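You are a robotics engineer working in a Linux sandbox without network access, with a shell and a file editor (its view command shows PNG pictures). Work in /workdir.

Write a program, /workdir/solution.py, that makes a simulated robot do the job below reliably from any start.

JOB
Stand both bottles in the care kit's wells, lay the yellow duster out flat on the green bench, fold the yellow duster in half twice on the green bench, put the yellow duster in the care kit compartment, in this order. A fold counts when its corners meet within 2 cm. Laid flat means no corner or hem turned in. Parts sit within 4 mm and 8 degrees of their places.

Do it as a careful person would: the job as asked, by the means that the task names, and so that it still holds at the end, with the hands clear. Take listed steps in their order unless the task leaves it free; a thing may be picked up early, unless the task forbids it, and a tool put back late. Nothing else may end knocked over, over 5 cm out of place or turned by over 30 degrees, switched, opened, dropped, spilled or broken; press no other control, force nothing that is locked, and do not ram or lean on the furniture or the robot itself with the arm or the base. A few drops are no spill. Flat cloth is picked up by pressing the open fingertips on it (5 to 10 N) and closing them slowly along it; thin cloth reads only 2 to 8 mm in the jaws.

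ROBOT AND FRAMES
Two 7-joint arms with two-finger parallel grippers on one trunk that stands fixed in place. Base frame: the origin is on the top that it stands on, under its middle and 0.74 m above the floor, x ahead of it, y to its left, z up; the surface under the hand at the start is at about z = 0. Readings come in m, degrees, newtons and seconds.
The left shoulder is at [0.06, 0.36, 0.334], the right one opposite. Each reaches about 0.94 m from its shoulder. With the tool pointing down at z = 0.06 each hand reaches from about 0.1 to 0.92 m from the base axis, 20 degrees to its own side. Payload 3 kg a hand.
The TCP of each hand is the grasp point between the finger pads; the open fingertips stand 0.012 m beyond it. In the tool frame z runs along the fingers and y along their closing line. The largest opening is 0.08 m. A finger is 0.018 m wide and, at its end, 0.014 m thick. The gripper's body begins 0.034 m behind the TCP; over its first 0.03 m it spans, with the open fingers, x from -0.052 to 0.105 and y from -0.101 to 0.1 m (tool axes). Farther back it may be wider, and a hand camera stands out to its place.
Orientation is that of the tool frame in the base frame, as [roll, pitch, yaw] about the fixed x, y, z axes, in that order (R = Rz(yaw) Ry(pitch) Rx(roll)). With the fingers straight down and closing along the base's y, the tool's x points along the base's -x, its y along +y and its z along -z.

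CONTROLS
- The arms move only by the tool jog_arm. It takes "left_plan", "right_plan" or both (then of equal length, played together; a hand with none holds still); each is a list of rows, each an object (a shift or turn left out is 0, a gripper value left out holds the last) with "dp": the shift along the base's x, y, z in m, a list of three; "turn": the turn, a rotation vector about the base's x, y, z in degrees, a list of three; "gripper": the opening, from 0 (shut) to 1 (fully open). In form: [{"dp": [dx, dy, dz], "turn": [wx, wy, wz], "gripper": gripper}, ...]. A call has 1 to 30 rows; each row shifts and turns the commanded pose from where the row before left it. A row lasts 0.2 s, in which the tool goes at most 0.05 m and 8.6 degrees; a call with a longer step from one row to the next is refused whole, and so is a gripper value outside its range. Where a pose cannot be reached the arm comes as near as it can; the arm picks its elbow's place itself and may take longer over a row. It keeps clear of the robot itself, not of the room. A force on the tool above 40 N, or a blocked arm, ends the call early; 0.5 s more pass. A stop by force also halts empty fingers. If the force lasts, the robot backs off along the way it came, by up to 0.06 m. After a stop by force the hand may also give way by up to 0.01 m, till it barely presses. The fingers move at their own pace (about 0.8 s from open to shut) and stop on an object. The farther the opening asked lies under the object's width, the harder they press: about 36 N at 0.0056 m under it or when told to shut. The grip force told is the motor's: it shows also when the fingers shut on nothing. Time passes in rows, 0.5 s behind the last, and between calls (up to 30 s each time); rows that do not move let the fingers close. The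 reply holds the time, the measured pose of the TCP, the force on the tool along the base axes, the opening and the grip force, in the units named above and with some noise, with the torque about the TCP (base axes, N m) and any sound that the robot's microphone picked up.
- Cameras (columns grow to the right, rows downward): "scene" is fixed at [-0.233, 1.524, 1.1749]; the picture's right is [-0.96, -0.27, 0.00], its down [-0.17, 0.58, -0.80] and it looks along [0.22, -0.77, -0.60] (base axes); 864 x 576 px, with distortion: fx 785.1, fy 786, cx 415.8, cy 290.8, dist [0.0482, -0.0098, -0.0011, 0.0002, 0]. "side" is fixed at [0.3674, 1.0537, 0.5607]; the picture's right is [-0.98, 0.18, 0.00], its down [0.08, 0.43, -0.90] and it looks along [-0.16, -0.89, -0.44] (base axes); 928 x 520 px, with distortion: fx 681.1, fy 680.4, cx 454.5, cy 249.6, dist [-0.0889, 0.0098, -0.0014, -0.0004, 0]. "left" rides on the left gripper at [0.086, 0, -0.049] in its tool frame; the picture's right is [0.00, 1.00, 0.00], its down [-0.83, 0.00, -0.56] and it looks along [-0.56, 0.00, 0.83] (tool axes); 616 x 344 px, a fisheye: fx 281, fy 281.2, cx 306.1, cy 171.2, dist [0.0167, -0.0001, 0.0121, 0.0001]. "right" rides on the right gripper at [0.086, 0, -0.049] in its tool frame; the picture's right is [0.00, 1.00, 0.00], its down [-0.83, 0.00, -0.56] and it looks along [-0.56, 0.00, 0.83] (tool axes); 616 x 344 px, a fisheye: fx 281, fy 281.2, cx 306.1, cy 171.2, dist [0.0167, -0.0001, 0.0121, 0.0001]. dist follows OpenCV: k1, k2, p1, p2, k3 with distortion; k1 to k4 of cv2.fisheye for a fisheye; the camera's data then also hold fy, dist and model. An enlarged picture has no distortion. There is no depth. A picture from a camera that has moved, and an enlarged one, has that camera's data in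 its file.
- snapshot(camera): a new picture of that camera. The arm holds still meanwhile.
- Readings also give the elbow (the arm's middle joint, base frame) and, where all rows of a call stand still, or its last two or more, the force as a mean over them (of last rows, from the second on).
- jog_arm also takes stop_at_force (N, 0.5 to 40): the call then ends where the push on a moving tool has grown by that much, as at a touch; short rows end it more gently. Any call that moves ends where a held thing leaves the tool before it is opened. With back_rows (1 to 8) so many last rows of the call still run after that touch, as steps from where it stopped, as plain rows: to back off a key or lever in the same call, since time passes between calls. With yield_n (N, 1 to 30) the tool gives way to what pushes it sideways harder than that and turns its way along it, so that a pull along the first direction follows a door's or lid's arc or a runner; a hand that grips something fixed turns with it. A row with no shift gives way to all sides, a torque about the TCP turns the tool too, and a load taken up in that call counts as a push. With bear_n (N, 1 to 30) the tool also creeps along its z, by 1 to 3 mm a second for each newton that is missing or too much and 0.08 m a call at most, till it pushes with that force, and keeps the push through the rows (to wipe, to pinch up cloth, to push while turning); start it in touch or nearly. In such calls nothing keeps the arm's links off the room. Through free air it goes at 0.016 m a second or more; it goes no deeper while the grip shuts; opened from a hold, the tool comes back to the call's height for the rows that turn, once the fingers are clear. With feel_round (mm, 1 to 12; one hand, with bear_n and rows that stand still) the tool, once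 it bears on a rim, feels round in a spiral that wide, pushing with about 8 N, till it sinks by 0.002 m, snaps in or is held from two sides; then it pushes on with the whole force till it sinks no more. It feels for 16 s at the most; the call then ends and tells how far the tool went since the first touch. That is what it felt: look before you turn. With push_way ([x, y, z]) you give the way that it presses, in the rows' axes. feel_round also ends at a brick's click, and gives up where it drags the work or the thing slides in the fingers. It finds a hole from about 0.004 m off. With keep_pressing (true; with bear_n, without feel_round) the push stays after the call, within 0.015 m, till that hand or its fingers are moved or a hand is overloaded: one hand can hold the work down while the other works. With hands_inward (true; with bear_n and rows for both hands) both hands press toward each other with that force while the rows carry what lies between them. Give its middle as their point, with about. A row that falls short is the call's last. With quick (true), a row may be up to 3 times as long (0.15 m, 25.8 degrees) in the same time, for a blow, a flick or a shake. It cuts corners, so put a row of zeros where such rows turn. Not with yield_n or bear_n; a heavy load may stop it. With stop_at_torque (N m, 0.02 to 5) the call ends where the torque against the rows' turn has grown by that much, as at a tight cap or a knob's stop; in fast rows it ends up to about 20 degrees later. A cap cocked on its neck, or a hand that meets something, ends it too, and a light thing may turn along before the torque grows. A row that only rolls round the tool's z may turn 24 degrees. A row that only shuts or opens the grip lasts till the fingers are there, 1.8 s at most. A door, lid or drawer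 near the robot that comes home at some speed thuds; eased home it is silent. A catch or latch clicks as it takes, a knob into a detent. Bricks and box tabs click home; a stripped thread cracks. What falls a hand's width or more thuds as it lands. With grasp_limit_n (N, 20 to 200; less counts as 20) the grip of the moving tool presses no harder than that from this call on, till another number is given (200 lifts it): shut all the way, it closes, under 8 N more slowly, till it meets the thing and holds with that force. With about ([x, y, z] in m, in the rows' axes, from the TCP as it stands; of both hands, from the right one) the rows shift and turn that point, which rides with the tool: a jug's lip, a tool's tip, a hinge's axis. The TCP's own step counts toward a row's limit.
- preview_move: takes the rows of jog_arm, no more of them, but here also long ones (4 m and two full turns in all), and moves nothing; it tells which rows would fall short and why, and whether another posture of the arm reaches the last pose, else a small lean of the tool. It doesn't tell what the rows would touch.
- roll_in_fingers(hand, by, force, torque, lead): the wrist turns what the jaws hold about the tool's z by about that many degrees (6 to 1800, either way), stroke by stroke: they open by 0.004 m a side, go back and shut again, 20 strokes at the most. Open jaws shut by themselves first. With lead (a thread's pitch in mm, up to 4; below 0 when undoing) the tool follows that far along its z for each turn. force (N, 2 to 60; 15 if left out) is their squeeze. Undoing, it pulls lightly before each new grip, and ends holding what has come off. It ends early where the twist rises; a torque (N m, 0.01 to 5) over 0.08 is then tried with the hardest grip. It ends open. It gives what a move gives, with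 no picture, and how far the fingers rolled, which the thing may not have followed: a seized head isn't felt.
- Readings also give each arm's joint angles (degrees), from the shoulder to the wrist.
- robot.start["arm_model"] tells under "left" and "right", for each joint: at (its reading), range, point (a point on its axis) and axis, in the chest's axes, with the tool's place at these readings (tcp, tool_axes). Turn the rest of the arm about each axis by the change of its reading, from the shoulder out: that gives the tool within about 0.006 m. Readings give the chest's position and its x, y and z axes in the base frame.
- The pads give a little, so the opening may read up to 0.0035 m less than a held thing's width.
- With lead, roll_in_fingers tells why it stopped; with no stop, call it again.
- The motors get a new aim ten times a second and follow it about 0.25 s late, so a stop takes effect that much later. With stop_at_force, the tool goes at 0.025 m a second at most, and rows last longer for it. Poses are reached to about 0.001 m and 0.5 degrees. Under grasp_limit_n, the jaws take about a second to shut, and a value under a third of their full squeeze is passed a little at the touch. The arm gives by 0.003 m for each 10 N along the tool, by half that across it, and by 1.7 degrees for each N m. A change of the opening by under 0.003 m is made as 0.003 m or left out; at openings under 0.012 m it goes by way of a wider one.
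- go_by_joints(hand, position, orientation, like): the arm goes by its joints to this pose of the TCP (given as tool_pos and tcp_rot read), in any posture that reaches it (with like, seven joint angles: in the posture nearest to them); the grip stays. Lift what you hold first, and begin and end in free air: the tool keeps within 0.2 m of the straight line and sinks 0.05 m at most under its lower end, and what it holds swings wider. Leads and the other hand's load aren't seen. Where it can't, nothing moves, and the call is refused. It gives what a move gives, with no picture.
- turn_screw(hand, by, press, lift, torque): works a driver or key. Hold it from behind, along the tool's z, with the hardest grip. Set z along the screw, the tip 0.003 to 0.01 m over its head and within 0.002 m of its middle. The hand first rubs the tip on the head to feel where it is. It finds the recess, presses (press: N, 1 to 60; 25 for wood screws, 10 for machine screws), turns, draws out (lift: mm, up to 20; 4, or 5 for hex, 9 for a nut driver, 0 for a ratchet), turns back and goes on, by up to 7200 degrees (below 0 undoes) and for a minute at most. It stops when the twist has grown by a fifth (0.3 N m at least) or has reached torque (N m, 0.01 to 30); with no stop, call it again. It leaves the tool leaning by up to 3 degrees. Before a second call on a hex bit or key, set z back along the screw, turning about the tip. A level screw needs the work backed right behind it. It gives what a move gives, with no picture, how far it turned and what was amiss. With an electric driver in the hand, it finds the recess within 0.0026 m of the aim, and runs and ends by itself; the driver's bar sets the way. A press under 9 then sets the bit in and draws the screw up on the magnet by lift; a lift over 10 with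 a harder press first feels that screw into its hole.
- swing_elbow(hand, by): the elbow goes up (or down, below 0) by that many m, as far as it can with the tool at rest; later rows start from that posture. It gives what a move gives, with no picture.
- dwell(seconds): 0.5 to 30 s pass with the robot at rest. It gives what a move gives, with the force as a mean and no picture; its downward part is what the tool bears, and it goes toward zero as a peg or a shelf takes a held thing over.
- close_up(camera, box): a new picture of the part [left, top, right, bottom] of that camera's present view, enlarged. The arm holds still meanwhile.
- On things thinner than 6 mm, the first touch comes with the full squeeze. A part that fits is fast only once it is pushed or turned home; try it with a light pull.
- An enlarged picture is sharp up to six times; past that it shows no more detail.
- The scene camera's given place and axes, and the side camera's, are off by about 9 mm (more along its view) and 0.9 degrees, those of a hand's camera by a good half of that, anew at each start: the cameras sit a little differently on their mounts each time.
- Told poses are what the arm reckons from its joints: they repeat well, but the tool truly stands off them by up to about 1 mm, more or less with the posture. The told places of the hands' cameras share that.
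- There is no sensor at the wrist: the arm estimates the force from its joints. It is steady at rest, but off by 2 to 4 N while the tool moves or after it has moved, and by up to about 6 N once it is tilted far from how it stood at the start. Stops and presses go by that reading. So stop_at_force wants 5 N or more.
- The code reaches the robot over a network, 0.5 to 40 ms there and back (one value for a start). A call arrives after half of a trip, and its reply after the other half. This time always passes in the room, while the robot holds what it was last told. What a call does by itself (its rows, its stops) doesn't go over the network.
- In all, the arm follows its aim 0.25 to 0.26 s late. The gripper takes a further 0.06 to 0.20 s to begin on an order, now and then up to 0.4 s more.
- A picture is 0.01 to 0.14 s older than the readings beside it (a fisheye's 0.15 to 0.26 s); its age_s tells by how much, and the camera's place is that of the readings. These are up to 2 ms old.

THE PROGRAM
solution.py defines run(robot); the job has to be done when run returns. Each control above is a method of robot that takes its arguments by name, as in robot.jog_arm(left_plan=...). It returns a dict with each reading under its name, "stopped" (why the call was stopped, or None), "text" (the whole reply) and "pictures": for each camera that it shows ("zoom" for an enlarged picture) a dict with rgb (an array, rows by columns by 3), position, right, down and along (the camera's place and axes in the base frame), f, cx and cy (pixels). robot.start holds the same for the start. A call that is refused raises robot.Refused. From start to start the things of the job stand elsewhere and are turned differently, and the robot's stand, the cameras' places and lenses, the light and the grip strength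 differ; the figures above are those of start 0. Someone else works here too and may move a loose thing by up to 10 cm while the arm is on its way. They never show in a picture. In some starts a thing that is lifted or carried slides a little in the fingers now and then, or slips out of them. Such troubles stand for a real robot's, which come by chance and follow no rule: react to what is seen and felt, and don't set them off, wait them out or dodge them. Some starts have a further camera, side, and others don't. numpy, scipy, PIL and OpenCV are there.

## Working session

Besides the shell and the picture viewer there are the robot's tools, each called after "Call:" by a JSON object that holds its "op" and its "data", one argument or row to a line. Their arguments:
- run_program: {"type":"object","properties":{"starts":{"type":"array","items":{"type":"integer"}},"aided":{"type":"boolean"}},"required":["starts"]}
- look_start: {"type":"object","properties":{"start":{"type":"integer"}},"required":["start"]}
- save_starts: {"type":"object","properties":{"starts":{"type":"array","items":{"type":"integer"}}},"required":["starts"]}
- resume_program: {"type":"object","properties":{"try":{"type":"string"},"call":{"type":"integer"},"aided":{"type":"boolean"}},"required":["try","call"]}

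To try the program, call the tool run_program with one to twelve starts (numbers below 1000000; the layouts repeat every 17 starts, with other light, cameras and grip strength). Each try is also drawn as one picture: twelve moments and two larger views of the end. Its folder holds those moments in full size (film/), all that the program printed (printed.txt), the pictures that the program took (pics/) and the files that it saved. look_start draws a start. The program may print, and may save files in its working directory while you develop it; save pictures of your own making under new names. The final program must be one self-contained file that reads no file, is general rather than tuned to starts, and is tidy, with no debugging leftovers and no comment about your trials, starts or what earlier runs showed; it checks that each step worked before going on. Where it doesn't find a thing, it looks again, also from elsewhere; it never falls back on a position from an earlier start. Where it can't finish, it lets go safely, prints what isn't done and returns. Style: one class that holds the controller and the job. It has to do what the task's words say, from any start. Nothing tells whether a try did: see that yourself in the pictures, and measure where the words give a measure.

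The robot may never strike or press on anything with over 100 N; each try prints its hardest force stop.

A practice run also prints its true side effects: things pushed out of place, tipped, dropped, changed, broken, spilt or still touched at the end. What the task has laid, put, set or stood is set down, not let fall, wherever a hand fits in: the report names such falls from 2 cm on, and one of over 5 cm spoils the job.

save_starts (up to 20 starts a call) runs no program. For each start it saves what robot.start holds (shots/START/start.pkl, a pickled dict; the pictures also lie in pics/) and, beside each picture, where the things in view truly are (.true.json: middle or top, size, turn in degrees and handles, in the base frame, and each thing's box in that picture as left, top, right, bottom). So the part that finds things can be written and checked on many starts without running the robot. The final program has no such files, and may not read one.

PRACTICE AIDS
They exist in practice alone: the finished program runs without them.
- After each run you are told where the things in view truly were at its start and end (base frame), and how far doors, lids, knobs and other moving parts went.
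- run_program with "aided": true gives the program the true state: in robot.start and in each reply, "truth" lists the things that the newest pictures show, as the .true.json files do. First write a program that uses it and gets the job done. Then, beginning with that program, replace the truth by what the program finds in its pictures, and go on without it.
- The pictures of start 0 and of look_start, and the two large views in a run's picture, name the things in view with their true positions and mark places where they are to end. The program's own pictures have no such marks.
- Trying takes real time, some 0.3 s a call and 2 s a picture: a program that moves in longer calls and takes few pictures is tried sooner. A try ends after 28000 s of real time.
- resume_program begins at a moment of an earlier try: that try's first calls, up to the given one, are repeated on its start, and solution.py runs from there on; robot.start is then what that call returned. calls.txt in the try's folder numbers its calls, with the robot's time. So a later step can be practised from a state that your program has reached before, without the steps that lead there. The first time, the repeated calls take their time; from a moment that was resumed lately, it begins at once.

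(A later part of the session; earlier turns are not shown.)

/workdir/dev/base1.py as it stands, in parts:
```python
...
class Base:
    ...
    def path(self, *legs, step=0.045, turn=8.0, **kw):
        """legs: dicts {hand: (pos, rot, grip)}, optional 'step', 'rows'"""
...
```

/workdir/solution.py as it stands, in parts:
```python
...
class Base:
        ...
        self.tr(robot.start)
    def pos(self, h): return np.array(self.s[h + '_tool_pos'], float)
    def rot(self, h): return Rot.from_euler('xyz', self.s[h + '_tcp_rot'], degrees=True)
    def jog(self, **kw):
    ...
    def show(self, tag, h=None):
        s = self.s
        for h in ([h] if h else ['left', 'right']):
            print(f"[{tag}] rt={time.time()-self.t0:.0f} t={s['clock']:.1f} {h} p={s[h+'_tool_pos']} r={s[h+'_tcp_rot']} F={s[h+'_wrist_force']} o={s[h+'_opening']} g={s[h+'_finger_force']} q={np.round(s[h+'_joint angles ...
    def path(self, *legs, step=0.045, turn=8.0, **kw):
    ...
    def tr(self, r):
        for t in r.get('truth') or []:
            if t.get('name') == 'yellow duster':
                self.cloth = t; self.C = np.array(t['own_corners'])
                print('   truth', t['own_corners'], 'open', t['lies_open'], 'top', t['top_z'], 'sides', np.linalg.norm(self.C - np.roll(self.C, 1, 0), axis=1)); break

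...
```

Call:
{"op": "run_program", "data": {
  "starts": [0,5,10,13],
  "aided": true
}}

```text
start 0: the program ran to its end; ended at 28 s after 20 calls; force stops 0; side effects: none; picture: runs/003_start0/film.png
truly, at the start (base frame, m): wooden care kit middle [0.361, -0.444, 0.015], turned 8.0 degrees; white polish bottle middle [0.601, -0.467, 0.057], turned -153.0 degrees; yellow oil bottle middle [0.651, -0.308, 0.049], turned -116.0 degrees; yellow duster middle [0.328, 0.271, 0.024], its own corners [[0.287, 0.256, 0.001], [0.364, 0.195, 0.001], [0.307, 0.247, 0.004], [0.271, 0.355, 0.001]], 15% lying open; green bench top [0.338, -0.09, 0.0], turned 90.0 degrees; care kit compartment top [0.33, -0.448, 0.005], turned 8.0 degrees; small enamel tin middle [0.675, 0.3, 0.036], turned -120.0 degrees; hand brush middle [0.67, -0.11, 0.039], turned -86.0 degrees; wood stain tin middle [0.66, 0.41, 0.059], turned -80.0 degrees
truly, at the end (base frame, m): wooden care kit middle [0.361, -0.444, 0.015], turned 8.0 degrees; white polish bottle middle [0.601, -0.467, 0.057], turned -153.0 degrees; yellow oil bottle middle [0.651, -0.308, 0.049], turned -116.0 degrees; yellow duster middle [0.328, 0.271, 0.024], its own corners [[0.287, 0.256, 0.001], [0.364, 0.195, 0.001], [0.307, 0.247, 0.004], [0.271, 0.355, 0.001]], 15% lying open; green bench top [0.338, -0.09, 0.0], turned 90.0 degrees; care kit compartment top [0.33, -0.448, 0.005], turned 8.0 degrees; black bushing nut middle [0.155, 0.625, 0.004], turned 175.0 degrees; wood stain tin middle [0.66, 0.41, 0.059], turned -80.0 degrees; steel washer middle [0.098, 0.625, 0.009], turned 90.0 degrees; small enamel tin middle [0.675, 0.3, 0.036], turned -120.0 degrees; hand brush middle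 [0.67, -0.11, 0.039], turned -86.0 degrees; black bushing nut middle [0.155, 0.673, 0.004], turned 158.0 degrees; steel washer middle [0.098, 0.673, 0.009], turned 90.0 degrees
.287, 0.256, 0.001], [0.364, 0.195, 0.001], [0.307, 0.247, 0.004], [0.271, 0.355, 0.001]] open 0.15 top 0.067 sides [0.1   0.098 0.077 0.114]
   truth [[0.287, 0.256, 0.001], [0.364, 0.195, 0.001], [0.307, 0.247, 0.004], [0.271, 0.355, 0.001]] open 0.15 top 0.067 sides [0.1   0.098 0.077 0.114]
[laid] rt=24 t=20.2 left p=[0.4184, 0.1505, 0.3007] r=[180.0, -24.8, -180.0] F=[0.7, 1.2, 0.1] o=0.0799 g=0.0 q=[-69, -62, 74, 124, 51, 110, -18]
   truth [[0.287, 0.256, 0.001], [0.364, 0.195, 0.001], [0.307, 0.247, 0.004], [0.271, 0.355, 0.001]] open 0.15 top 0.067 sides [0.1   0.098 0.077 0.114]
   truth [[0.287, 0.256, 0.001], [0.364, 0.195, 0.001], [0.307, 0.247, 0.004], [0.271, 0.355, 0.001]] open 0.15 top 0.067 sides [0.1   0.098 0.077 0.114]
[down] rt=31 t=23.0 left p=[0.302, 0.3118, 0.1346] r=[-177.3, -4.1, 105.2] F=[0.3, 1.3, -1.1] o=0.04 g=0.0 q=[-42, -74, 83, 174, 76, 76, -109]
[down] rt=31 t=23.0 right p=[0.379, 0.0836, 0.224] r=[179.9, -0.1, -111.6] F=[0.5, -1.2, -0.9] o=0.04 g=0.1 q=[28, 9, 26, 126, -5, 47, -11]
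[pinch] rt=33 t=25.4 left p=[0.3016, 0.3116, 0.1269] r=[-177.2, -4.0, 105.3] F=[0.2, 0.8, 2.2] o=0.0 g=28.0 q=[-43, -73, 85, 174, 78, 75, -110]
[pinch] rt=33 t=25.4 right p=[0.3798, 0.084, 0.2096] r=[179.9, -0.1, -111.6] F=[1.7, 0.9, -2.0] o=0.0 g=27.7 q=[28, 10, 26, 126, -6, 45, -10]
[lift] rt=34 t=26.1 left p=[0.3012, 0.3223, 0.1697] r=[-177.2, -4.0, 105.2] F=[0.2, 0.2, -0.2] o=0.0 g=27.6 q=[-44, -83, 76, 174, 70, 86, -112]
[lift] rt=34 t=26.1 right p=[0.3758, 0.0885, 0.2131] r=[179.9, -0.1, -111.6] F=[1.9, 0.2, 0.5] o=0.0 g=27.6 q=[29, 10, 26, 126, -6, 45, -9]
   truth [[0.287, 0.256, 0.001], [0.364, 0.195, 0.001], [0.307, 0.247, 0.004], [0.271, 0.355, 0.001]] open 0.15 top 0.067 sides [0.1   0.098 0.077 0.114]
   truth [[0.287, 0.256, 0.001], [0.364, 0.195, 0.001], [0.307, 0.247, 0.004], [0.271, 0.355, 0.001]] open 0.15 top 0.067 sides [0.1   0.098 0.077 0.114]
   truth [[0.287, 0.256, 0.001], [0.364, 0.195, 0.001], [0.307, 0.247, 0.004], [0.271, 0.355, 0.001]] open 0.15 top 0.067 sides [0.1   0.098 0.077 0.114]
   truth [[0.287, 0.256, 0.001], [0.364, 0.195, 0.001], [0.307, 0.247, 0.004], [0.271, 0.355, 0.001]] open 0.15 top 0.067 sides [0.1   0.098 0.077 0.114]
[end] rt=42 t=27.8 left p=[0.2979, 0.3242, 0.1729] r=[-177.1, -4.0, 105.3] F=[1.4, 0.3, 0.1] o=0.0799 g=0.0 q=[-44, -87, 76, 174, 71, 90, -113]
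[end] rt=42 t=27.8 right p=[0.364, 0.0635, 0.2234] r=[-179.8, 0.2, -118.5] F=[0.7, 0.2, 0.0] o=0.0 g=27.9 q=[28, 4, 26, 131, -3, 45, -5]

start 5: the program ran to its end; ended at 33 s after 20 calls; force stops 0; side effects: none; picture: runs/003_start5/film.png
truly, at the start (base frame, m): wooden care kit middle [0.27, -0.375, 0.015], turned -98.0 degrees; white polish bottle middle [0.496, -0.243, 0.057], turned -149.0 degrees; yellow oil bottle middle [0.595, -0.47, 0.049], turned 140.0 degrees; yellow duster middle [0.327, 0.195, 0.022], its own corners [[0.286, 0.183, 0.001], [0.349, 0.121, 0.001], [0.288, 0.165, 0.001], [0.268, 0.29, 0.007]], 15% lying open; green bench top [0.338, -0.09, 0.0], turned 90.0 degrees; care kit compartment top [0.274, -0.344, 0.005], turned -98.0 degrees; small enamel tin middle [0.675, 0.3, 0.036], turned -120.0 degrees; hand brush middle [0.67, -0.11, 0.039], turned -86.0 degrees; wood stain tin middle [0.66, 0.41, 0.059], turned -80.0 degrees
truly, at the end (base frame, m): wooden care kit middle [0.27, -0.375, 0.015], turned -98.0 degrees; white polish bottle middle [0.496, -0.243, 0.057], turned -149.0 degrees; yellow oil bottle middle [0.595, -0.47, 0.049], turned 140.0 degrees; yellow duster middle [0.327, 0.195, 0.022], its own corners [[0.286, 0.183, 0.001], [0.349, 0.121, 0.001], [0.288, 0.165, 0.001], [0.268, 0.29, 0.007]], 15% lying open; green bench top [0.338, -0.09, 0.0], turned 90.0 degrees; care kit compartment top [0.274, -0.344, 0.005], turned -98.0 degrees; hand brush middle [0.67, -0.11, 0.039], turned -86.0 degrees; small enamel tin middle [0.675, 0.3, 0.036], turned -120.0 degrees; wood stain tin middle [0.66, 0.41, 0.059], turned -80.0 degrees
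ruth [[0.286, 0.183, 0.001], [0.349, 0.121, 0.001], [0.288, 0.165, 0.001], [0.268, 0.29, 0.007]] open 0.15 top 0.06 sides [0.109 0.088 0.075 0.127]
   truth [[0.286, 0.183, 0.001], [0.349, 0.121, 0.001], [0.288, 0.165, 0.001], [0.268, 0.29, 0.007]] open 0.15 top 0.06 sides [0.109 0.088 0.075 0.127]
[laid] rt=25 t=19.8 left p=[0.419, 0.1502, 0.3013] r=[180.0, -25.0, 179.8] F=[1.3, -0.4, -1.7] o=0.0799 g=0.0 q=[-69, -60, 74, 124, 50, 109, -17]
   truth [[0.286, 0.183, 0.001], [0.349, 0.121, 0.001], [0.288, 0.165, 0.001], [0.268, 0.29, 0.007]] open 0.15 top 0.06 sides [0.109 0.088 0.075 0.127]
   truth [[0.286, 0.183, 0.001], [0.349, 0.121, 0.001], [0.288, 0.165, 0.001], [0.268, 0.29, 0.007]] open 0.15 top 0.06 sides [0.109 0.088 0.075 0.127]
[down] rt=31 t=22.5 left p=[0.2972, 0.2569, 0.1323] r=[-177.0, -3.5, 104.7] F=[-0.2, -1.8, 1.0] o=0.04 g=0.1 q=[-32, -58, 78, 172, 70, 63, -96]
[down] rt=31 t=22.5 right p=[0.3624, 0.0548, 0.2175] r=[-179.9, -0.2, -106.0] F=[0.8, -1.4, 1.5] o=0.04 g=0.2 q=[24, 4, 30, 133, -3, 44, -18]
[pinch] rt=33 t=25.6 left p=[0.2968, 0.2567, 0.1225] r=[-176.9, -3.6, 104.9] F=[0.5, -2.3, 1.4] o=0.0 g=16.7 q=[-33, -57, 81, 172, 72, 61, -97]
[pinch] rt=33 t=25.6 right p=[0.3632, 0.0545, 0.2076] r=[-179.9, 0.0, -106.2] F=[-0.3, -1.2, 3.0] o=0.0 g=16.7 q=[24, 5, 30, 133, -4, 42, -17]
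[lift] rt=36 t=27.0 left p=[0.2988, 0.2813, 0.2643] r=[-177.0, -3.5, 104.7] F=[1.8, -0.3, 1.1] o=0.0 g=16.9 q=[-25, -68, 46, 168, 39, 79, -91]
[lift] rt=36 t=27.0 right p=[0.3247, 0.0969, 0.2648] r=[-179.9, 0.0, -106.2] F=[1.6, -1.4, 0.7] o=0.0 g=16.2 q=[27, 1, 33, 128, -1, 51, -13]
   truth [[0.286, 0.183, 0.001], [0.349, 0.121, 0.001], [0.288, 0.165, 0.001], [0.268, 0.29, 0.007]] open 0.15 top 0.06 sides [0.109 0.088 0.075 0.127]
   truth [[0.286, 0.183, 0.001], [0.349, 0.121, 0.001], [0.288, 0.165, 0.001], [0.268, 0.29, 0.007]] open 0.15 top 0.06 sides [0.109 0.088 0.075 0.127]
   truth [[0.286, 0.183, 0.001], [0.349, 0.121, 0.001], [0.288, 0.165, 0.001], [0.268, 0.29, 0.007]] open 0.15 top 0.06 sides [0.109 0.088 0.075 0.127]
   truth [[0.286, 0.183, 0.001], [0.349, 0.121, 0.001], [0.288, 0.165, 0.001], [0.268, 0.29, 0.007]] open 0.15 top 0.06 sides [0.109 0.088 0.075 0.127]
[end] rt=48 t=33.2 left p=[0.4199, 0.1504, 0.2998] r=[179.8, -25.4, -179.9] F=[-1.2, -1.2, -0.8] o=0.0799 g=0.0 q=[114, -48, -77, 128, -27, 88, 58]
[end] rt=48 t=33.2 right p=[0.4196, -0.2996, 0.299] r=[179.4, 0.1, -180.0] F=[-0.1, -0.6, 0.3] o=0.0 g=16.8 q=[1, -31, 8, 154, 6, 57, 5]

start 10: the program ran to its end; ended at 41 s after 20 calls; force stops 0; side effects: ck cloth is still touched; picture: runs/003_start10/film.png
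truly, at the start (base frame, m): wooden care kit middle [0.299, -0.427, 0.015], turned -75.0 degrees; white polish bottle middle [0.504, -0.403, 0.057], turned -179.0 degrees; yellow oil bottle middle [0.506, -0.312, 0.049], turned -148.0 degrees; yellow duster middle [0.4, 0.224, 0.022], its own corners [[0.344, 0.224, 0.001], [0.368, 0.142, 0.001], [0.357, 0.199, 0.032], [0.413, 0.356, 0.004]], 18% lying open; green bench top [0.338, -0.09, 0.0], turned 90.0 degrees; care kit compartment top [0.29, -0.396, 0.005], turned -75.0 degrees; small enamel tin middle [0.675, 0.3, 0.036], turned -120.0 degrees; hand brush middle [0.67, -0.11, 0.039], turned -86.0 degrees; wood stain tin middle [0.66, 0.41, 0.059], turned -80.0 degrees
truly, at the end (base frame, m): wooden care kit middle [0.299, -0.427, 0.015], turned -75.0 degrees; white polish bottle middle [0.504, -0.403, 0.057], turned -179.0 degrees; yellow oil bottle middle [0.506, -0.312, 0.049], turned -148.0 degrees; yellow duster middle [0.448, -0.291, 0.132], its own corners [[0.453, -0.293, 0.053], [0.404, -0.301, 0.292], [0.45, -0.328, 0.041], [0.46, -0.162, 0.001]], 18% lying open; green bench top [0.338, -0.09, 0.0], turned 90.0 degrees; care kit compartment top [0.29, -0.396, 0.005], turned -75.0 degrees; hand brush middle [0.67, -0.11, 0.039], turned -86.0 degrees; small enamel tin middle [0.675, 0.3, 0.036], turned -120.0 degrees; wood stain tin middle [0.66, 0.41, 0.059], turned -80.0 degrees
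.392, -0.018, 0.165], [0.391, -0.034, 0.316], [0.378, 0.059, 0.535]] open 0.12 top 0.554 sides [0.282 0.098 0.152 0.238]
   truth [[0.397, 0.016, 0.256], [0.396, -0.018, 0.165], [0.399, -0.03, 0.313], [0.378, 0.059, 0.535]] open 0.12 top 0.554 sides [0.283 0.097 0.149 0.24 ]
[laid] rt=65 t=25.7 left p=[0.4199, 0.1503, 0.3002] r=[179.9, -25.2, -179.8] F=[-0.9, -1.2, -2.7] o=0.0795 g=0.1 q=[22, -7, 3, 129, 11, 81, 22]
   truth [[0.358, 0.069, 0.001], [0.327, -0.016, 0.022], [0.446, 0.109, 0.001], [0.371, 0.34, 0.014]] open 0.31 top 0.059 sides [0.272 0.093 0.174 0.243]
   truth [[0.358, 0.069, 0.001], [0.327, -0.016, 0.022], [0.446, 0.109, 0.001], [0.371, 0.34, 0.014]] open 0.31 top 0.059 sides [0.272 0.093 0.174 0.243]
[down] rt=72 t=30.2 left p=[0.3697, 0.3287, 0.0152] r=[-179.7, 0.1, 89.8] F=[1.1, -1.0, -0.7] o=0.0395 g=0.1 q=[6, 17, 6, 166, 25, -4, -103]
[down] rt=72 t=30.2 right p=[0.3291, -0.0037, 0.0164] r=[179.7, 0.1, -90.2] F=[1.0, 0.9, 1.3] o=0.04 g=0.0 q=[44, 25, 6, 144, -13, 11, -27]
[pinch] rt=82 t=33.7 left p=[0.3697, 0.3284, 0.0135] r=[-179.9, -0.1, 89.8] F=[-1.1, -0.8, 23.6] o=0.0029 g=38.1 q=[6, 18, 6, 166, 25, -4, -103]
[pinch] rt=82 t=33.7 right p=[0.3295, -0.0035, 0.0138] r=[179.8, 0.2, -90.1] F=[-1.4, -1.3, 13.0] o=0.0024 g=31.0 q=[44, 26, 6, 144, -13, 11, -27]
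[lift] rt=93 t=36.6 left p=[0.2992, 0.3294, 0.2981] r=[-179.7, 0.1, 89.9] F=[-1.1, -1.7, -1.1] o=0.0029 g=38.5 q=[49, -74, -38, 168, -36, 83, -49]
[lift] rt=93 t=36.6 right p=[0.2994, -0.0059, 0.2972] r=[179.7, 0.0, -90.1] F=[1.1, 1.7, 0.9] o=0.0024 g=31.3 q=[40, -19, 16, 144, 7, 55, -39]
   truth [[0.281, 0.149, 0.091], [0.299, -0.025, 0.287], [0.296, 0.171, 0.088], [0.302, 0.352, 0.299]] open 0.18 top 0.31 sides [0.291 0.263 0.279 0.278]
   truth [[0.287, 0.15, 0.09], [0.299, -0.025, 0.287], [0.303, 0.171, 0.087], [0.302, 0.352, 0.299]] open 0.18 top 0.309 sides [0.291 0.264 0.28  0.279]
   truth [[0.458, -0.297, 0.054], [0.404, -0.302, 0.292], [0.455, -0.331, 0.042], [0.46, -0.162, 0.001]] open 0.18 top 0.311 sides [0.145 0.244 0.257 0.174]
   truth [[0.455, -0.295, 0.053], [0.404, -0.301, 0.292], [0.452, -0.329, 0.042], [0.46, -0.162, 0.001]] open 0.18 top 0.31 sides [0.143 0.244 0.256 0.172]
[end] rt=112 t=40.8 left p=[0.4194, 0.1496, 0.3003] r=[179.7, -25.1, -179.6] F=[-0.5, 0.4, -0.2] o=0.0799 g=0.1 q=[98, -20, -68, 129, -5, 80, 37]
[end] rt=112 t=40.8 right p=[0.4201, -0.3006, 0.3005] r=[-180.0, -0.3, -179.6] F=[-0.9, 1.9, 0.5] o=0.0024 g=31.3 q=[5, -30, 4, 154, 3, 57, 7]

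start 13: the program ran to its end; ended at 45 s after 20 calls; force stops 1, the hardest at 40 N; side effects: ck cloth is still touched; picture: runs/003_start13/film.png
truly, at the start (base frame, m): wooden care kit middle [0.302, -0.543, 0.015], turned -167.0 degrees; white polish bottle middle [0.425, -0.246, 0.057], turned 151.0 degrees; yellow oil bottle middle [0.258, -0.317, 0.049], turned -66.0 degrees; yellow duster middle [0.426, 0.201, 0.023], its own corners [[0.376, 0.192, 0.001], [0.466, 0.11, 0.001], [0.397, 0.157, 0.022], [0.382, 0.324, 0.001]], 18% lying open; green bench top [0.338, -0.09, 0.0], turned 90.0 degrees; care kit compartment top [0.333, -0.536, 0.005], turned -167.0 degrees; hand brush middle [0.67, -0.11, 0.039], turned -86.0 degrees; small enamel tin middle [0.675, 0.3, 0.036], turned -120.0 degrees; wood stain tin middle [0.66, 0.41, 0.059], turned -80.0 degrees
truly, at the end (base frame, m): wooden care kit middle [0.302, -0.543, 0.015], turned -167.0 degrees; white polish bottle middle [0.425, -0.246, 0.057], turned 151.0 degrees; yellow oil bottle middle [0.258, -0.317, 0.049], turned -66.0 degrees; yellow duster middle [0.447, -0.284, 0.145], its own corners [[0.395, -0.244, 0.054], [0.432, -0.319, 0.248], [0.526, -0.282, 0.071], [0.461, -0.293, 0.003]], 10% lying open; green bench top [0.338, -0.09, 0.0], turned 90.0 degrees; care kit compartment top [0.333, -0.536, 0.005], turned -167.0 degrees; hand brush middle [0.67, -0.11, 0.039], turned -86.0 degrees; small enamel tin middle [0.675, 0.3, 0.036], turned -120.0 degrees; wood stain tin middle [0.66, 0.41, 0.059], turned -80.0 degrees
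6, 0.192, 0.001], [0.466, 0.11, 0.001], [0.397, 0.157, 0.022], [0.377, 0.316, 0.001]] open 0.18 top 0.073 sides [0.124 0.122 0.086 0.162]
   truth [[0.376, 0.192, 0.001], [0.466, 0.11, 0.001], [0.397, 0.157, 0.022], [0.377, 0.316, 0.001]] open 0.18 top 0.073 sides [0.124 0.122 0.086 0.162]
[laid] rt=30 t=20.4 left p=[0.4197, 0.1493, 0.3004] r=[179.8, -24.9, -179.8] F=[-0.3, 1.5, 1.3] o=0.08 g=0.1 q=[28, -7, -2, 129, 10, 81, 22]
   truth [[0.376, 0.192, 0.001], [0.466, 0.11, 0.001], [0.397, 0.157, 0.022], [0.377, 0.316, 0.001]] open 0.18 top 0.073 sides [0.124 0.122 0.086 0.162]
   truth [[0.376, 0.192, 0.001], [0.466, 0.11, 0.001], [0.397, 0.157, 0.022], [0.377, 0.316, 0.001]] open 0.18 top 0.073 sides [0.124 0.122 0.086 0.162]
[down] rt=39 t=24.8 left p=[0.3817, 0.306, 0.0164] r=[-180.0, 0.0, 90.2] F=[0.4, 0.9, 1.6] o=0.04 g=0.1 q=[15, 18, 3, 163, 34, -2, -106]
[down] rt=39 t=24.8 right p=[0.4609, 0.1214, 0.0162] r=[179.9, 0.0, -90.1] F=[0.6, -0.1, 3.9] o=0.0398 g=0.1 q=[43, 42, 7, 107, -9, 31, -34]
[pinch] rt=78 t=36.9 left p=[0.3822, 0.3054, 0.0147] r=[179.7, -0.1, 90.2] F=[-0.6, 1.0, 7.0] o=0.0016 g=35.4 q=[15, 18, 3, 163, 34, -2, -106]
[pinch] rt=78 t=36.9 right p=[0.4617, 0.1222, 0.0163] r=[-179.9, 0.4, -89.9] F=[0.8, -1.4, 7.5] o=0.0076 g=6.5 q=[43, 42, 7, 107, -9, 30, -34]
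[lift] rt=92 t=39.9 left p=[0.3002, 0.3138, 0.2997] r=[-179.8, 0.2, 90.2] F=[1.0, -0.3, -0.7] o=0.0016 g=35.7 q=[46, -69, -33, 168, -31, 79, -51]
[lift] rt=92 t=39.9 right p=[0.2992, 0.1115, 0.2978] r=[180.0, 0.1, -89.9] F=[0.1, -0.3, -0.9] o=0.0023 g=43.5 q=[47, -1, 16, 125, 0, 56, -27]
   truth [[0.281, 0.145, 0.051], [0.328, 0.122, 0.252], [0.281, 0.199, 0.084], [0.291, 0.346, 0.276]] open 0.14 top 0.303 sides [0.302 0.208 0.191 0.242]
   truth [[0.281, 0.145, 0.051], [0.328, 0.122, 0.252], [0.282, 0.199, 0.084], [0.291, 0.346, 0.276]] open 0.14 top 0.303 sides [0.302 0.208 0.19  0.242]
   truth [[0.395, -0.244, 0.054], [0.431, -0.319, 0.248], [0.524, -0.28, 0.071], [0.461, -0.293, 0.003]] open 0.1 top 0.305 sides [0.097 0.211 0.204 0.094]
   truth [[0.395, -0.244, 0.054], [0.431, -0.319, 0.248], [0.525, -0.281, 0.071], [0.461, -0.293, 0.003]] open 0.1 top 0.305 sides [0.097 0.211 0.204 0.094]
[end] rt=113 t=44.9 left p=[0.4181, 0.15, 0.2987] r=[179.9, -24.9, -180.0] F=[-0.2, 1.9, 0.7] o=0.0798 g=0.1 q=[107, -33, -74, 129, -15, 82, 46]
[end] rt=113 t=44.9 right p=[0.4204, -0.2996, 0.3] r=[-179.8, -0.2, 180.0] F=[0.1, -0.4, 0.4] o=0.0023 g=42.8 q=[13, -30, -3, 154, -2, 57, 11]
```

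```bash
cd /workdir/runs; for s in 0 10 13; do echo == $s; grep -v truth 003_start$s/printed.txt | cut -c1-220 | head -12; cat 003_start$s/calls.txt | tr '\n' ';'; done
```

```text
== 0
yaw -59.8327043896156
[down] rt=5 t=5.0 left p=[0.3256, 0.3449, 0.1471] r=[179.9, -0.1, 120.2] F=[1.1, 0.0, 0.6] o=0.0481 g=0.1 q=[-48, -60, 74, 174, 71, 62, -102]
[pinch] rt=9 t=7.4 left p=[0.3257, 0.3443, 0.1401] r=[-180.0, -0.1, 120.2] F=[1.1, 2.3, 1.3] o=0.0 g=27.5 q=[-49, -59, 76, 174, 72, 60, -102]
[lift] rt=11 t=8.2 left p=[0.325, 0.3438, 0.1391] r=[-180.0, -0.1, 120.2] F=[1.1, 1.3, 0.9] o=0.0 g=28.0 q=[-50, -61, 77, 174, 74, 62, -102]
[lift] rt=11 t=8.2 right p=[0.4496, -0.3004, 0.3004] r=[180.0, 0.0, -179.9] F=[-0.2, 0.7, -2.2] o=0.0799 g=0.2 q=[3, -25, 5, 149, 3, 56, 6]
[laid] rt=24 t=20.2 left p=[0.4184, 0.1505, 0.3007] r=[180.0, -24.8, -180.0] F=[0.7, 1.2, 0.1] o=0.0799 g=0.0 q=[-69, -62, 74, 124, 51, 110, -18]
[down] rt=31 t=23.0 left p=[0.302, 0.3118, 0.1346] r=[-177.3, -4.1, 105.2] F=[0.3, 1.3, -1.1] o=0.04 g=0.0 q=[-42, -74, 83, 174, 76, 76, -109]
[down] rt=31 t=23.0 right p=[0.379, 0.0836, 0.224] r=[179.9, -0.1, -111.6] F=[0.5, -1.2, -0.9] o=0.04 g=0.1 q=[28, 9, 26, 126, -5, 47, -11]
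[pinch] rt=33 t=25.4 left p=[0.3016, 0.3116, 0.1269] r=[-177.2, -4.0, 105.3] F=[0.2, 0.8, 2.2] o=0.0 g=28.0 q=[-43, -73, 85, 174, 78, 75, -110]
[pinch] rt=33 t=25.4 right p=[0.3798, 0.084, 0.2096] r=[179.9, -0.1, -111.6] F=[1.7, 0.9, -2.0] o=0.0 g=27.7 q=[28, 10, 26, 126, -6, 45, -10]
[lift] rt=34 t=26.1 left p=[0.3012, 0.3223, 0.1697] r=[-177.2, -4.0, 105.2] F=[0.2, 0.2, -0.2] o=0.0 g=27.6 q=[-44, -83, 76, 174, 70, 86, -112]
[lift] rt=34 t=26.1 right p=[0.3758, 0.0885, 0.2131] r=[179.9, -0.1, -111.6] F=[1.9, 0.2, 0.5] o=0.0 g=27.6 q=[29, 10, 26, 126, -6, 45, -9]
1 5.0 s jog_arm;2 5.1 s snapshot;3 7.4 s jog_arm;4 7.4 s snapshot;5 8.2 s jog_arm;6 8.2 s snapshot;7 8.2 s snapshot;8 14.7 s jog_arm;9 20.2 s jog_arm;10 20.2 s snapshot;11 20.3 s close_up;12 23.0 s jog_arm;13 25.4 s jog_arm;14 26.1 s jog_arm;15 26.1 s snapshot;16 26.1 s snapshot;17 26.9 s jog_arm;18 27.8 s jog_arm;19 27.8 s snapshot;20 27.8 s close_up;== 10
yaw -101.87516397970009
[down] rt=4 t=5.2 left p=[0.4105, 0.3448, 0.0159] r=[-179.8, 0.0, 78.1] F=[-0.2, -1.1, -1.3] o=0.048 g=0.0 q=[10, 19, -2, 160, 23, 1, -116]
[pinch] rt=24 t=12.6 left p=[0.4118, 0.3448, 0.0138] r=[179.9, -0.1, 78.0] F=[2.9, -0.1, 7.2] o=0.0027 g=16.3 q=[9, 20, -1, 160, 23, 0, -117]
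[lift] rt=39 t=16.2 left p=[0.3787, 0.0505, 0.5477] r=[-180.0, 0.2, 90.0] F=[-0.3, -0.1, -0.6] o=0.0027 g=16.2 q=[37, -19, 5, 107, 2, 92, -48]
[lift] rt=39 t=16.2 right p=[0.3791, -0.3491, 0.3494] r=[-179.7, 40.1, -89.7] F=[0.8, 1.1, -0.4] o=0.0799 g=0.1 q=[25, -48, -40, 156, 13, 68, -98]
[laid] rt=65 t=25.7 left p=[0.4199, 0.1503, 0.3002] r=[179.9, -25.2, -179.8] F=[-0.9, -1.2, -2.7] o=0.0795 g=0.1 q=[22, -7, 3, 129, 11, 81, 22]
[down] rt=72 t=30.2 left p=[0.3697, 0.3287, 0.0152] r=[-179.7, 0.1, 89.8] F=[1.1, -1.0, -0.7] o=0.0395 g=0.1 q=[6, 17, 6, 166, 25, -4, -103]
[down] rt=72 t=30.2 right p=[0.3291, -0.0037, 0.0164] r=[179.7, 0.1, -90.2] F=[1.0, 0.9, 1.3] o=0.04 g=0.0 q=[44, 25, 6, 144, -13, 11, -27]
[pinch] rt=82 t=33.7 left p=[0.3697, 0.3284, 0.0135] r=[-179.9, -0.1, 89.8] F=[-1.1, -0.8, 23.6] o=0.0029 g=38.1 q=[6, 18, 6, 166, 25, -4, -103]
[pinch] rt=82 t=33.7 right p=[0.3295, -0.0035, 0.0138] r=[179.8, 0.2, -90.1] F=[-1.4, -1.3, 13.0] o=0.0024 g=31.0 q=[44, 26, 6, 144, -13, 11, -27]
[lift] rt=93 t=36.6 left p=[0.2992, 0.3294, 0.2981] r=[-179.7, 0.1, 89.9] F=[-1.1, -1.7, -1.1] o=0.0029 g=38.5 q=[49, -74, -38, 168, -36, 83, -49]
[lift] rt=93 t=36.6 right p=[0.2994, -0.0059, 0.2972] r=[179.7, 0.0, -90.1] F=[1.1, 1.7, 0.9] o=0.0024 g=31.3 q=[40, -19, 16, 144, 7, 55, -39]
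1 5.2 s jog_arm;2 5.2 s snapshot;3 12.6 s jog_arm;4 12.6 s snapshot;5 16.2 s jog_arm;6 16.2 s snapshot;7 16.3 s snapshot;8 23.6 s jog_arm;9 25.7 s jog_arm;10 25.8 s snapshot;11 25.8 s close_up;12 30.2 s jog_arm;13 33.7 s jog_arm;14 36.6 s jog_arm;15 36.6 s snapshot;16 36.7 s snapshot;17 37.9 s jog_arm;18 40.8 s jog_arm;19 40.9 s snapshot;20 40.9 s close_up;== 13
yaw -68.56883272376679
[down] rt=6 t=4.6 left p=[0.3867, 0.3137, 0.0164] r=[179.9, -0.2, 111.3] F=[0.7, 0.5, -0.3] o=0.0481 g=0.0 q=[12, 18, 1, 164, 16, -2, -73]
STOPPED stopped in row 5 (left hand): the force on the tool passed its limit at 40 N (the readings are from after the stop); the commanded pose is now the measured one
[pinch] rt=12 t=6.3 left p=[0.3872, 0.313, 0.014] r=[-179.7, -0.1, 111.3] F=[1.3, -0.4, 2.1] o=0.0283 g=0.0 q=[10, 18, 2, 164, 16, -2, -73]
[lift] rt=19 t=10.0 left p=[0.3795, 0.0501, 0.5502] r=[179.9, -0.2, 89.8] F=[-0.1, 0.2, 0.9] o=0.0283 g=0.0 q=[41, -19, 2, 106, 0, 92, -47]
[lift] rt=19 t=10.0 right p=[0.3805, -0.3496, 0.3507] r=[-179.8, 40.1, -89.6] F=[-2.1, -0.2, -0.3] o=0.08 g=0.1 q=[16, -43, -32, 155, 20, 70, -105]
[laid] rt=30 t=20.4 left p=[0.4197, 0.1493, 0.3004] r=[179.8, -24.9, -179.8] F=[-0.3, 1.5, 1.3] o=0.08 g=0.1 q=[28, -7, -2, 129, 10, 81, 22]
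[down] rt=39 t=24.8 left p=[0.3817, 0.306, 0.0164] r=[-180.0, 0.0, 90.2] F=[0.4, 0.9, 1.6] o=0.04 g=0.1 q=[15, 18, 3, 163, 34, -2, -106]
[down] rt=39 t=24.8 right p=[0.4609, 0.1214, 0.0162] r=[179.9, 0.0, -90.1] F=[0.6, -0.1, 3.9] o=0.0398 g=0.1 q=[43, 42, 7, 107, -9, 31, -34]
[pinch] rt=78 t=36.9 left p=[0.3822, 0.3054, 0.0147] r=[179.7, -0.1, 90.2] F=[-0.6, 1.0, 7.0] o=0.0016 g=35.4 q=[15, 18, 3, 163, 34, -2, -106]
[pinch] rt=78 t=36.9 right p=[0.4617, 0.1222, 0.0163] r=[-179.9, 0.4, -89.9] F=[0.8, -1.4, 7.5] o=0.0076 g=6.5 q=[43, 42, 7, 107, -9, 30, -34]
[lift] rt=92 t=39.9 left p=[0.3002, 0.3138, 0.2997] r=[-179.8, 0.2, 90.2] F=[1.0, -0.3, -0.7] o=0.0016 g=35.7 q=[46, -69, -33, 168, -31, 79, -51]
1 4.6 s jog_arm;2 4.6 s snapshot;3 6.3 s jog_arm;4 6.3 s snapshot;5 10.0 s jog_arm;6 10.0 s snapshot;7 10.0 s snapshot;8 16.8 s jog_arm;9 20.4 s jog_arm;10 20.4 s snapshot;11 20.4 s close_up;12 24.8 s jog_arm;13 36.9 s jog_arm;14 39.9 s jog_arm;15 39.9 s snapshot;16 39.9 s snapshot;17 41.2 s jog_arm;18 44.9 s jog_arm;19 44.9 s snapshot;20 44.9 s close_up;
```

View /workdir/runs/003_start10/film.png

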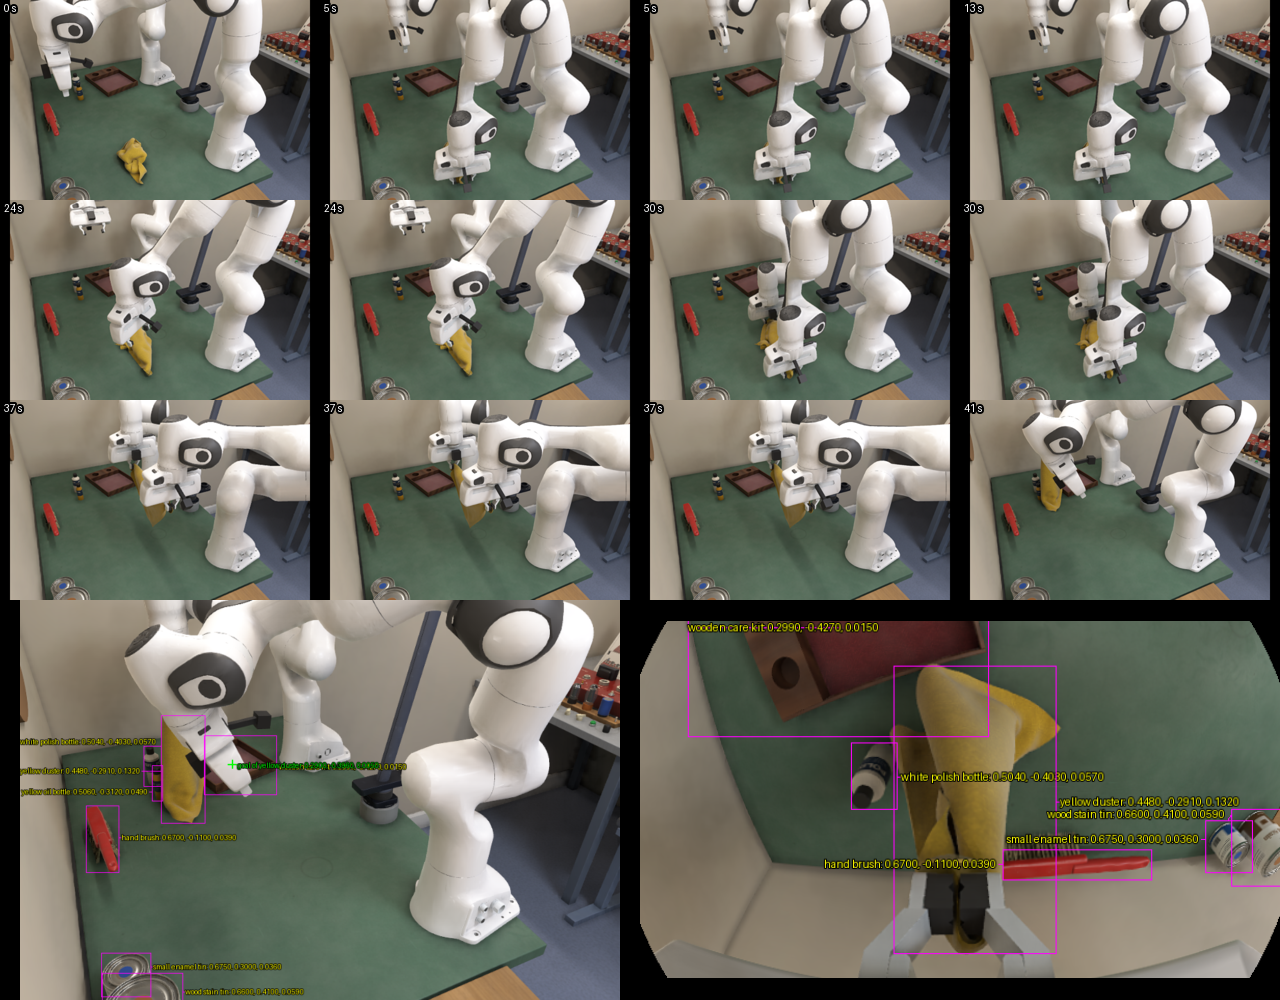

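```bash
cd /workdir; cat > dev/mont.py <<'EOF'
import sys, glob, cv2, numpy as np, os
def mont(files, out='/workdir/tmp/a.png', cols=3, w=520, h=None, labels=None):
    ims = []
    for i, f in enumerate(files):
        im = cv2.imread(f) if isinstance(f, str) else f
        s = w / im.shape[1]
        if h: s = min(s, h / im.shape[0])
        im = cv2.resize(im, None, fx=s, fy=s, interpolation=cv2.INTER_AREA if s < 1 else cv2.INTER_CUBIC)
        lab = labels[i] if labels else ((f.split('/')[-3] if 'runs' in f and f.count('/') >= 3 else f.split('/')[-2])[-12:] + ' ' + os.path.basename(f)[:-4] if isinstance(f, str) else '')
        cv2.putText(im, lab, (3, 14), 0, 0.45, (255, 255, 255), 1, cv2.LINE_AA)
        ims.append(im)
    rows = []
    for i in range(0, len(ims), cols):
        r = ims[i:i + cols]; H = max(m.shape[0] for m in r)
        row = np.zeros((H, w * cols, 3), np.uint8)
        for j, m in enumerate(r): row[:m.shape[0], j * w:j * w + m.shape[1]] = m[:, :w]
        rows.append(row)
    cv2.imwrite(out, np.vstack(rows))
if __name__ == '__main__':
    a = sys.argv[1:]
    cols, w = int(a[0]), int(a[1])
    mont([f for g in a[2:] for f in sorted(glob.glob(g))], cols=cols, w=w, h=w)
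EOF
ls runs/003_start10/pics/*.png; python3 dev/mont.py 3 480 'runs/003_start10/pics/00[1-9]*.png' 'runs/003_start10/pics/01[0-7]*.png'
```

```text
runs/003_start10/pics/000_left.png
runs/003_start10/pics/000_right.png
runs/003_start10/pics/000_scene.png
runs/003_start10/pics/000_side.png
runs/003_start10/pics/003_left.png
runs/003_start10/pics/006_left.png
runs/003_start10/pics/008_right.png
runs/003_start10/pics/009_side.png
runs/003_start10/pics/013_left.png
runs/003_start10/pics/014_zoom.png
runs/003_start10/pics/020_side.png
runs/003_start10/pics/021_scene.png
runs/003_start10/pics/024_left.png
runs/003_start10/pics/025_zoom.png
```

View /workdir/tmp/a.png

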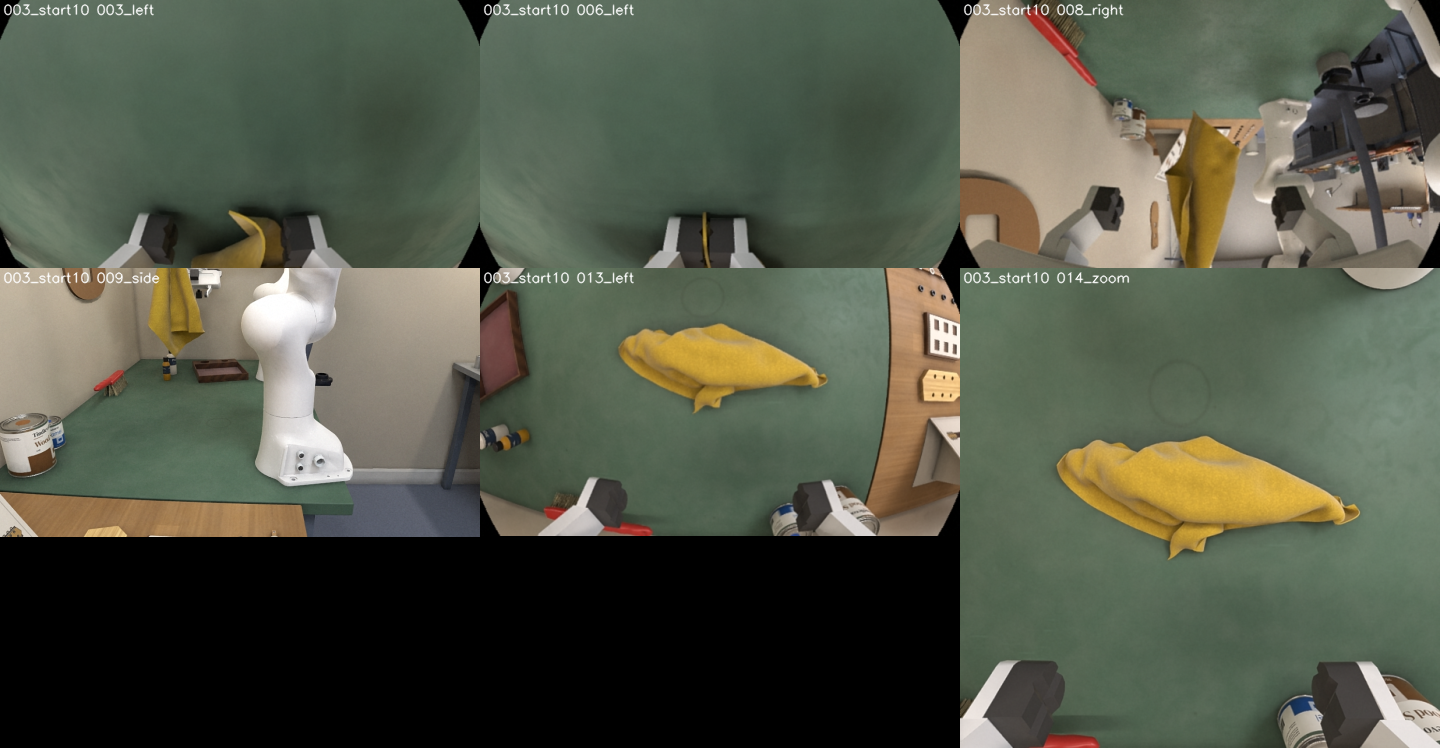

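```bash
cd /workdir; cat > dev/base2.py <<'EOF'
import time, pickle
import numpy as np, cv2
from scipy.spatial.transform import Rotation as Rot
np.set_printoptions(precision=3, suppress=True, linewidth=200)
LOG = open('log.txt', 'w')
def log(*a):
    print(*a, file=LOG, flush=True)
SH = {'left': np.array([0.06, 0.36, 0.334]), 'right': np.array([0.06, -0.36, 0.334])}
def down(yaw=0.0, pitch=0.0, roll=0.0):
    return Rot.from_euler('z', yaw, degrees=True) * Rot.from_euler('y', pitch, degrees=True) * Rot.from_euler('x', roll, degrees=True) * Rot.from_euler('xyz', [180, 0, 180], degrees=True)
def span(h, p, r):
    z = r.apply([0, 0, 1]); w = np.array(p) - 0.2104 * z - SH[h]
    n = w - z * (w @ z)
    return np.linalg.norm(w - 0.088 * n / np.linalg.norm(n))
def fit(h, p, yaw=0.0, pitch=0.0):
    for d in range(0, 50, 2):
        for s in (1, -1):
            r = down(yaw, pitch + s * d)
            if 0.25 < span(h, p, r) < 0.68: return r
    log('NO FIT', h, p, yaw)
    return down(yaw, pitch)

class Base:
    def __init__(self, robot):
        self.robot = robot
        self.s = robot.start
        self.t0 = time.time()
        self.id = STARTS.get(tuple(self.s['left_tool_pos']), -1)
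        self.cmd = {h: (self.pos(h), self.rot(h)) for h in SH}
        self.tr(robot.start)
    def pos(self, h): return np.array(self.s[h + '_tool_pos'], float)
    def rot(self, h): return Rot.from_euler('xyz', self.s[h + '_tcp_rot'], degrees=True)
    def jog(self, **kw):
        self.s = self.robot.jog_arm(**kw)
        extra = [l for l in self.s['text'].split('\n') if not l.startswith(('clock', 'left_', 'right_', 'chest', 'left joints', 'right joints'))]
        if extra or self.s['stopped']: log('  !!', self.s['stopped'], extra)
        for h in SH:
            if h + '_plan' in kw:
                p, r = self.cmd[h]
                for row in kw[h + '_plan']:
                    p = p + row.get('dp', 0); r = Rot.from_rotvec(row.get('turn', [0, 0, 0]), degrees=True) * r
                if self.s['stopped'] or np.linalg.norm(p - self.pos(h)) > 0.008 or 'bear_n' in kw:
                    log('  resync', h, p - self.pos(h)); p, r = self.pos(h), self.rot(h)
                self.cmd[h] = (p, r)
                self.show('', h)
        return self.s
    def show(self, tag, h=None):
        s = self.s
        for h in ([h] if h else ['left', 'right']):
            log(f"  [{tag}] rt={time.time()-self.t0:.0f} t={s['clock']:.1f} {h[0]} p={s[h+'_tool_pos']} e={(self.pos(h)-self.cmd[h][0])*1000} F={s[h+'_wrist_force']} o={s[h+'_opening']} g={s[h+'_finger_force']} q={np.round(s[h+'_joint angles']).astype(int).tolist()}")
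    def path(self, *legs, step=0.045, turn=8.0, **kw):
        hands = [h for h in ('left', 'right') if any(h in l for l in legs)]
        cur = dict(self.cmd)
        plans = {h: [] for h in hands}
        for leg in legs:
            d = {}; n = leg.get('rows', 1)
            for h in hands:
                p, r, g = (tuple(leg.get(h, ())) + (None,) * 3)[:3]
                p = cur[h][0] if p is None else np.array(p, float)
                r = cur[h][1] if r is None else r
                d[h] = (p - cur[h][0], (r * cur[h][1].inv()).as_rotvec(degrees=True), g)
                cur[h] = (p, r)
                n = max(n, int(np.ceil(np.linalg.norm(d[h][0]) / leg.get('step', step))), int(np.ceil(np.linalg.norm(d[h][1]) / turn)))
            for h in hands:
                row = {'dp': (d[h][0] / n).tolist(), 'turn': (d[h][1] / n).tolist()}
                if d[h][2] is not None: row['gripper'] = d[h][2]
                plans[h] += [dict(row) for _ in range(n)]
        for i in range(0, len(plans[hands[0]]), 30):
            self.jog(**{h + '_plan': plans[h][i:i + 30] for h in hands}, **kw)
            if self.s['stopped']: break
        return self.s
    def pinch(self, hands, mode='bear', force=7, wait=3, rows=5, z=0.012):
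        if mode == 'bear':
            plans = {}
            for h in hands:
                o = self.s[h + '_opening'] / 0.08
                plans[h + '_plan'] = [{}] * wait + [{'gripper': float(max(0, min(1, o * (1 - (i + 1) / rows))))} for i in range(rows)]
            self.jog(**plans, bear_n=force)
        else:
            self.path({**{h: ([*self.cmd[h][0][:2], z],) for h in hands}, 'rows': 2})
            plans = {}
            for h in hands:
                o = self.s[h + '_opening'] / 0.08
                plans[h + '_plan'] = [{'dp': [0, 0, 0.0003], 'gripper': float(max(0, min(1, o * (1 - (i + 1) / rows))))} for i in range(rows)] + [{}]
            self.jog(**plans)
        if self.s['stopped']:
            self.path({h: (self.cmd[h][0] + [0, 0, 0.001], None, 0.0) for h in hands}, {'rows': 3})
    def snap(self, cam):
        r = self.robot.snapshot(camera=cam)
        self.tr(r)
        return r['pictures'][cam]
    def zoom(self, cam, box):
        r = self.robot.close_up(camera=cam, box=box)
        self.tr(r)
        return r['pictures']['zoom']
    def tr(self, r):
        for t in r.get('truth') or []:
            if t.get('name') == 'yellow duster':
                self.cloth = t; self.C = np.array(t['own_corners'])
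                log('truth', t['own_corners'], 'open', t['lies_open'], 'top', t['top_z'], 'sides', np.linalg.norm(self.C - np.roll(self.C, -1, 0), axis=1)); break
EOF
python3 - <<'EOF'
import pickle
d={tuple(pickle.load(open(f'/workdir/shots/{i}/start.pkl','rb'))['left_tool_pos']):i for i in range(20)}
open('/workdir/dev/starts.py','w').write('STARTS = '+repr(d)+'\n')
EOF
cat dev/starts.py dev/base2.py > solution.py; cat >> solution.py <<'EOF'

L, R = 'left', 'right'
def look(b):
    b.path({L: ([0.48, 0.08, 0.33], down(0, 22), 1.0), R: ([0.42, -0.3, 0.3], down(0), 1.0)})
    b.snap(L)
    b.zoom(L, [150, 0, 460, 290])

def two(b, gl, gr, d, mode, yl=0, yr=0, op=0.5):
    up = {L: ([*gl, 0.12], fit(L, [*gl, 0.12], yl), op), R: ([*gr, 0.12], fit(R, [*gr, 0.12], yr), op)}
    b.path(up, {L: ([*gl, 0.017], fit(L, [*gl, 0.03], yl)), R: ([*gr, 0.017], fit(R, [*gr, 0.03], yr)), 'step': 0.03})
    b.pinch([L, R], mode)
    yc = 0.05
    def both(x, z, pitch=0):
        pl, pr = [x, yc + d / 2, z], [x, yc - d / 2, z]
        return {L: (pl, fit(L, pl, 0, pitch)), R: (pr, fit(R, pr, 0, pitch))}
    H = 0.34 if d < 0.33 else 0.25
    b.path({L: ([*gl, 0.12], up[L][1]), R: ([*gr, 0.12], up[R][1])}, both(0.33, H + 0.03), both(0.22, H, 10))
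    b.snap('side')
    b.path(dict(both(0.27, H - 0.08, 10), step=0.03), dict(both(0.45, 0.08, 10), step=0.03), dict(both(0.52, 0.02, 10), step=0.03),
           {L: (None, None, 0.4), R: (None, None, 0.4)}, both(0.53, 0.12, 10))

def run(robot):
    b = Base(robot)
    mode = ['bear', 'pos'][b.id % 2]
    log('mode', mode)
    C = b.C
    u = C[1, :2] - C[3, :2]; u /= np.linalg.norm(u)
    g = C[3, :2] + 0.015 * u
    b.path({L: ([0.48, 0.25, 0.28],), R: ([0.45, -0.3, 0.3],)}, {L: ([*g, 0.15], fit(L, [*g, 0.15]), 0.6)}, {L: ([*g, 0.018], fit(L, [*g, 0.05])), 'step': 0.03})
    b.pinch([L], mode)
    b.path({L: ([*g, 0.15], fit(L, [*g, 0.15]))}, {L: ([0.42, 0.1, 0.45], down(0))}, {L: ([0.42, -0.17, 0.45],), R: ([0.4, -0.48, 0.3],)})
    b.snap('side')
    b.path({L: ([0.42, -0.12, 0.36],), 'step': 0.03}, {L: ([0.42, 0.15, 0.1],), 'step': 0.035}, {L: ([0.42, 0.26, 0.022],), 'step': 0.03}, {L: (None, None, 0.5)}, {L: ([0.42, 0.26, 0.12],)})
    look(b)
    C = b.C
    u = C[1, :2] - C[3, :2]; u /= np.linalg.norm(u)
    two(b, C[3, :2] + 0.015 * u, C[1, :2] - 0.015 * u, 0.37, mode)
    look(b)
    C = b.C
    k = 0 if C[0, 2] > C[2, 2] else 2
    m = C[:, :2].mean(0)
    ins = lambda p: p[:2] + 0.018 * (m - p[:2]) / np.linalg.norm(m - p[:2])
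    two(b, ins(C[3]), ins(C[k]), 0.265, mode)
    look(b)
    C = b.C
    m = C[:, :2].mean(0)
    a, c = sorted([1, 2 - k], key=lambda i: -C[i, 1])
    if C[a, 1] - C[c, 1] > 0.22:
        two(b, ins(C[a]), ins(C[c]), 0.265, mode)
        look(b)
    print(b.id, mode, b.cloth['lies_open'], round(time.time() - b.t0))
EOF
```

```text
(no output)
```

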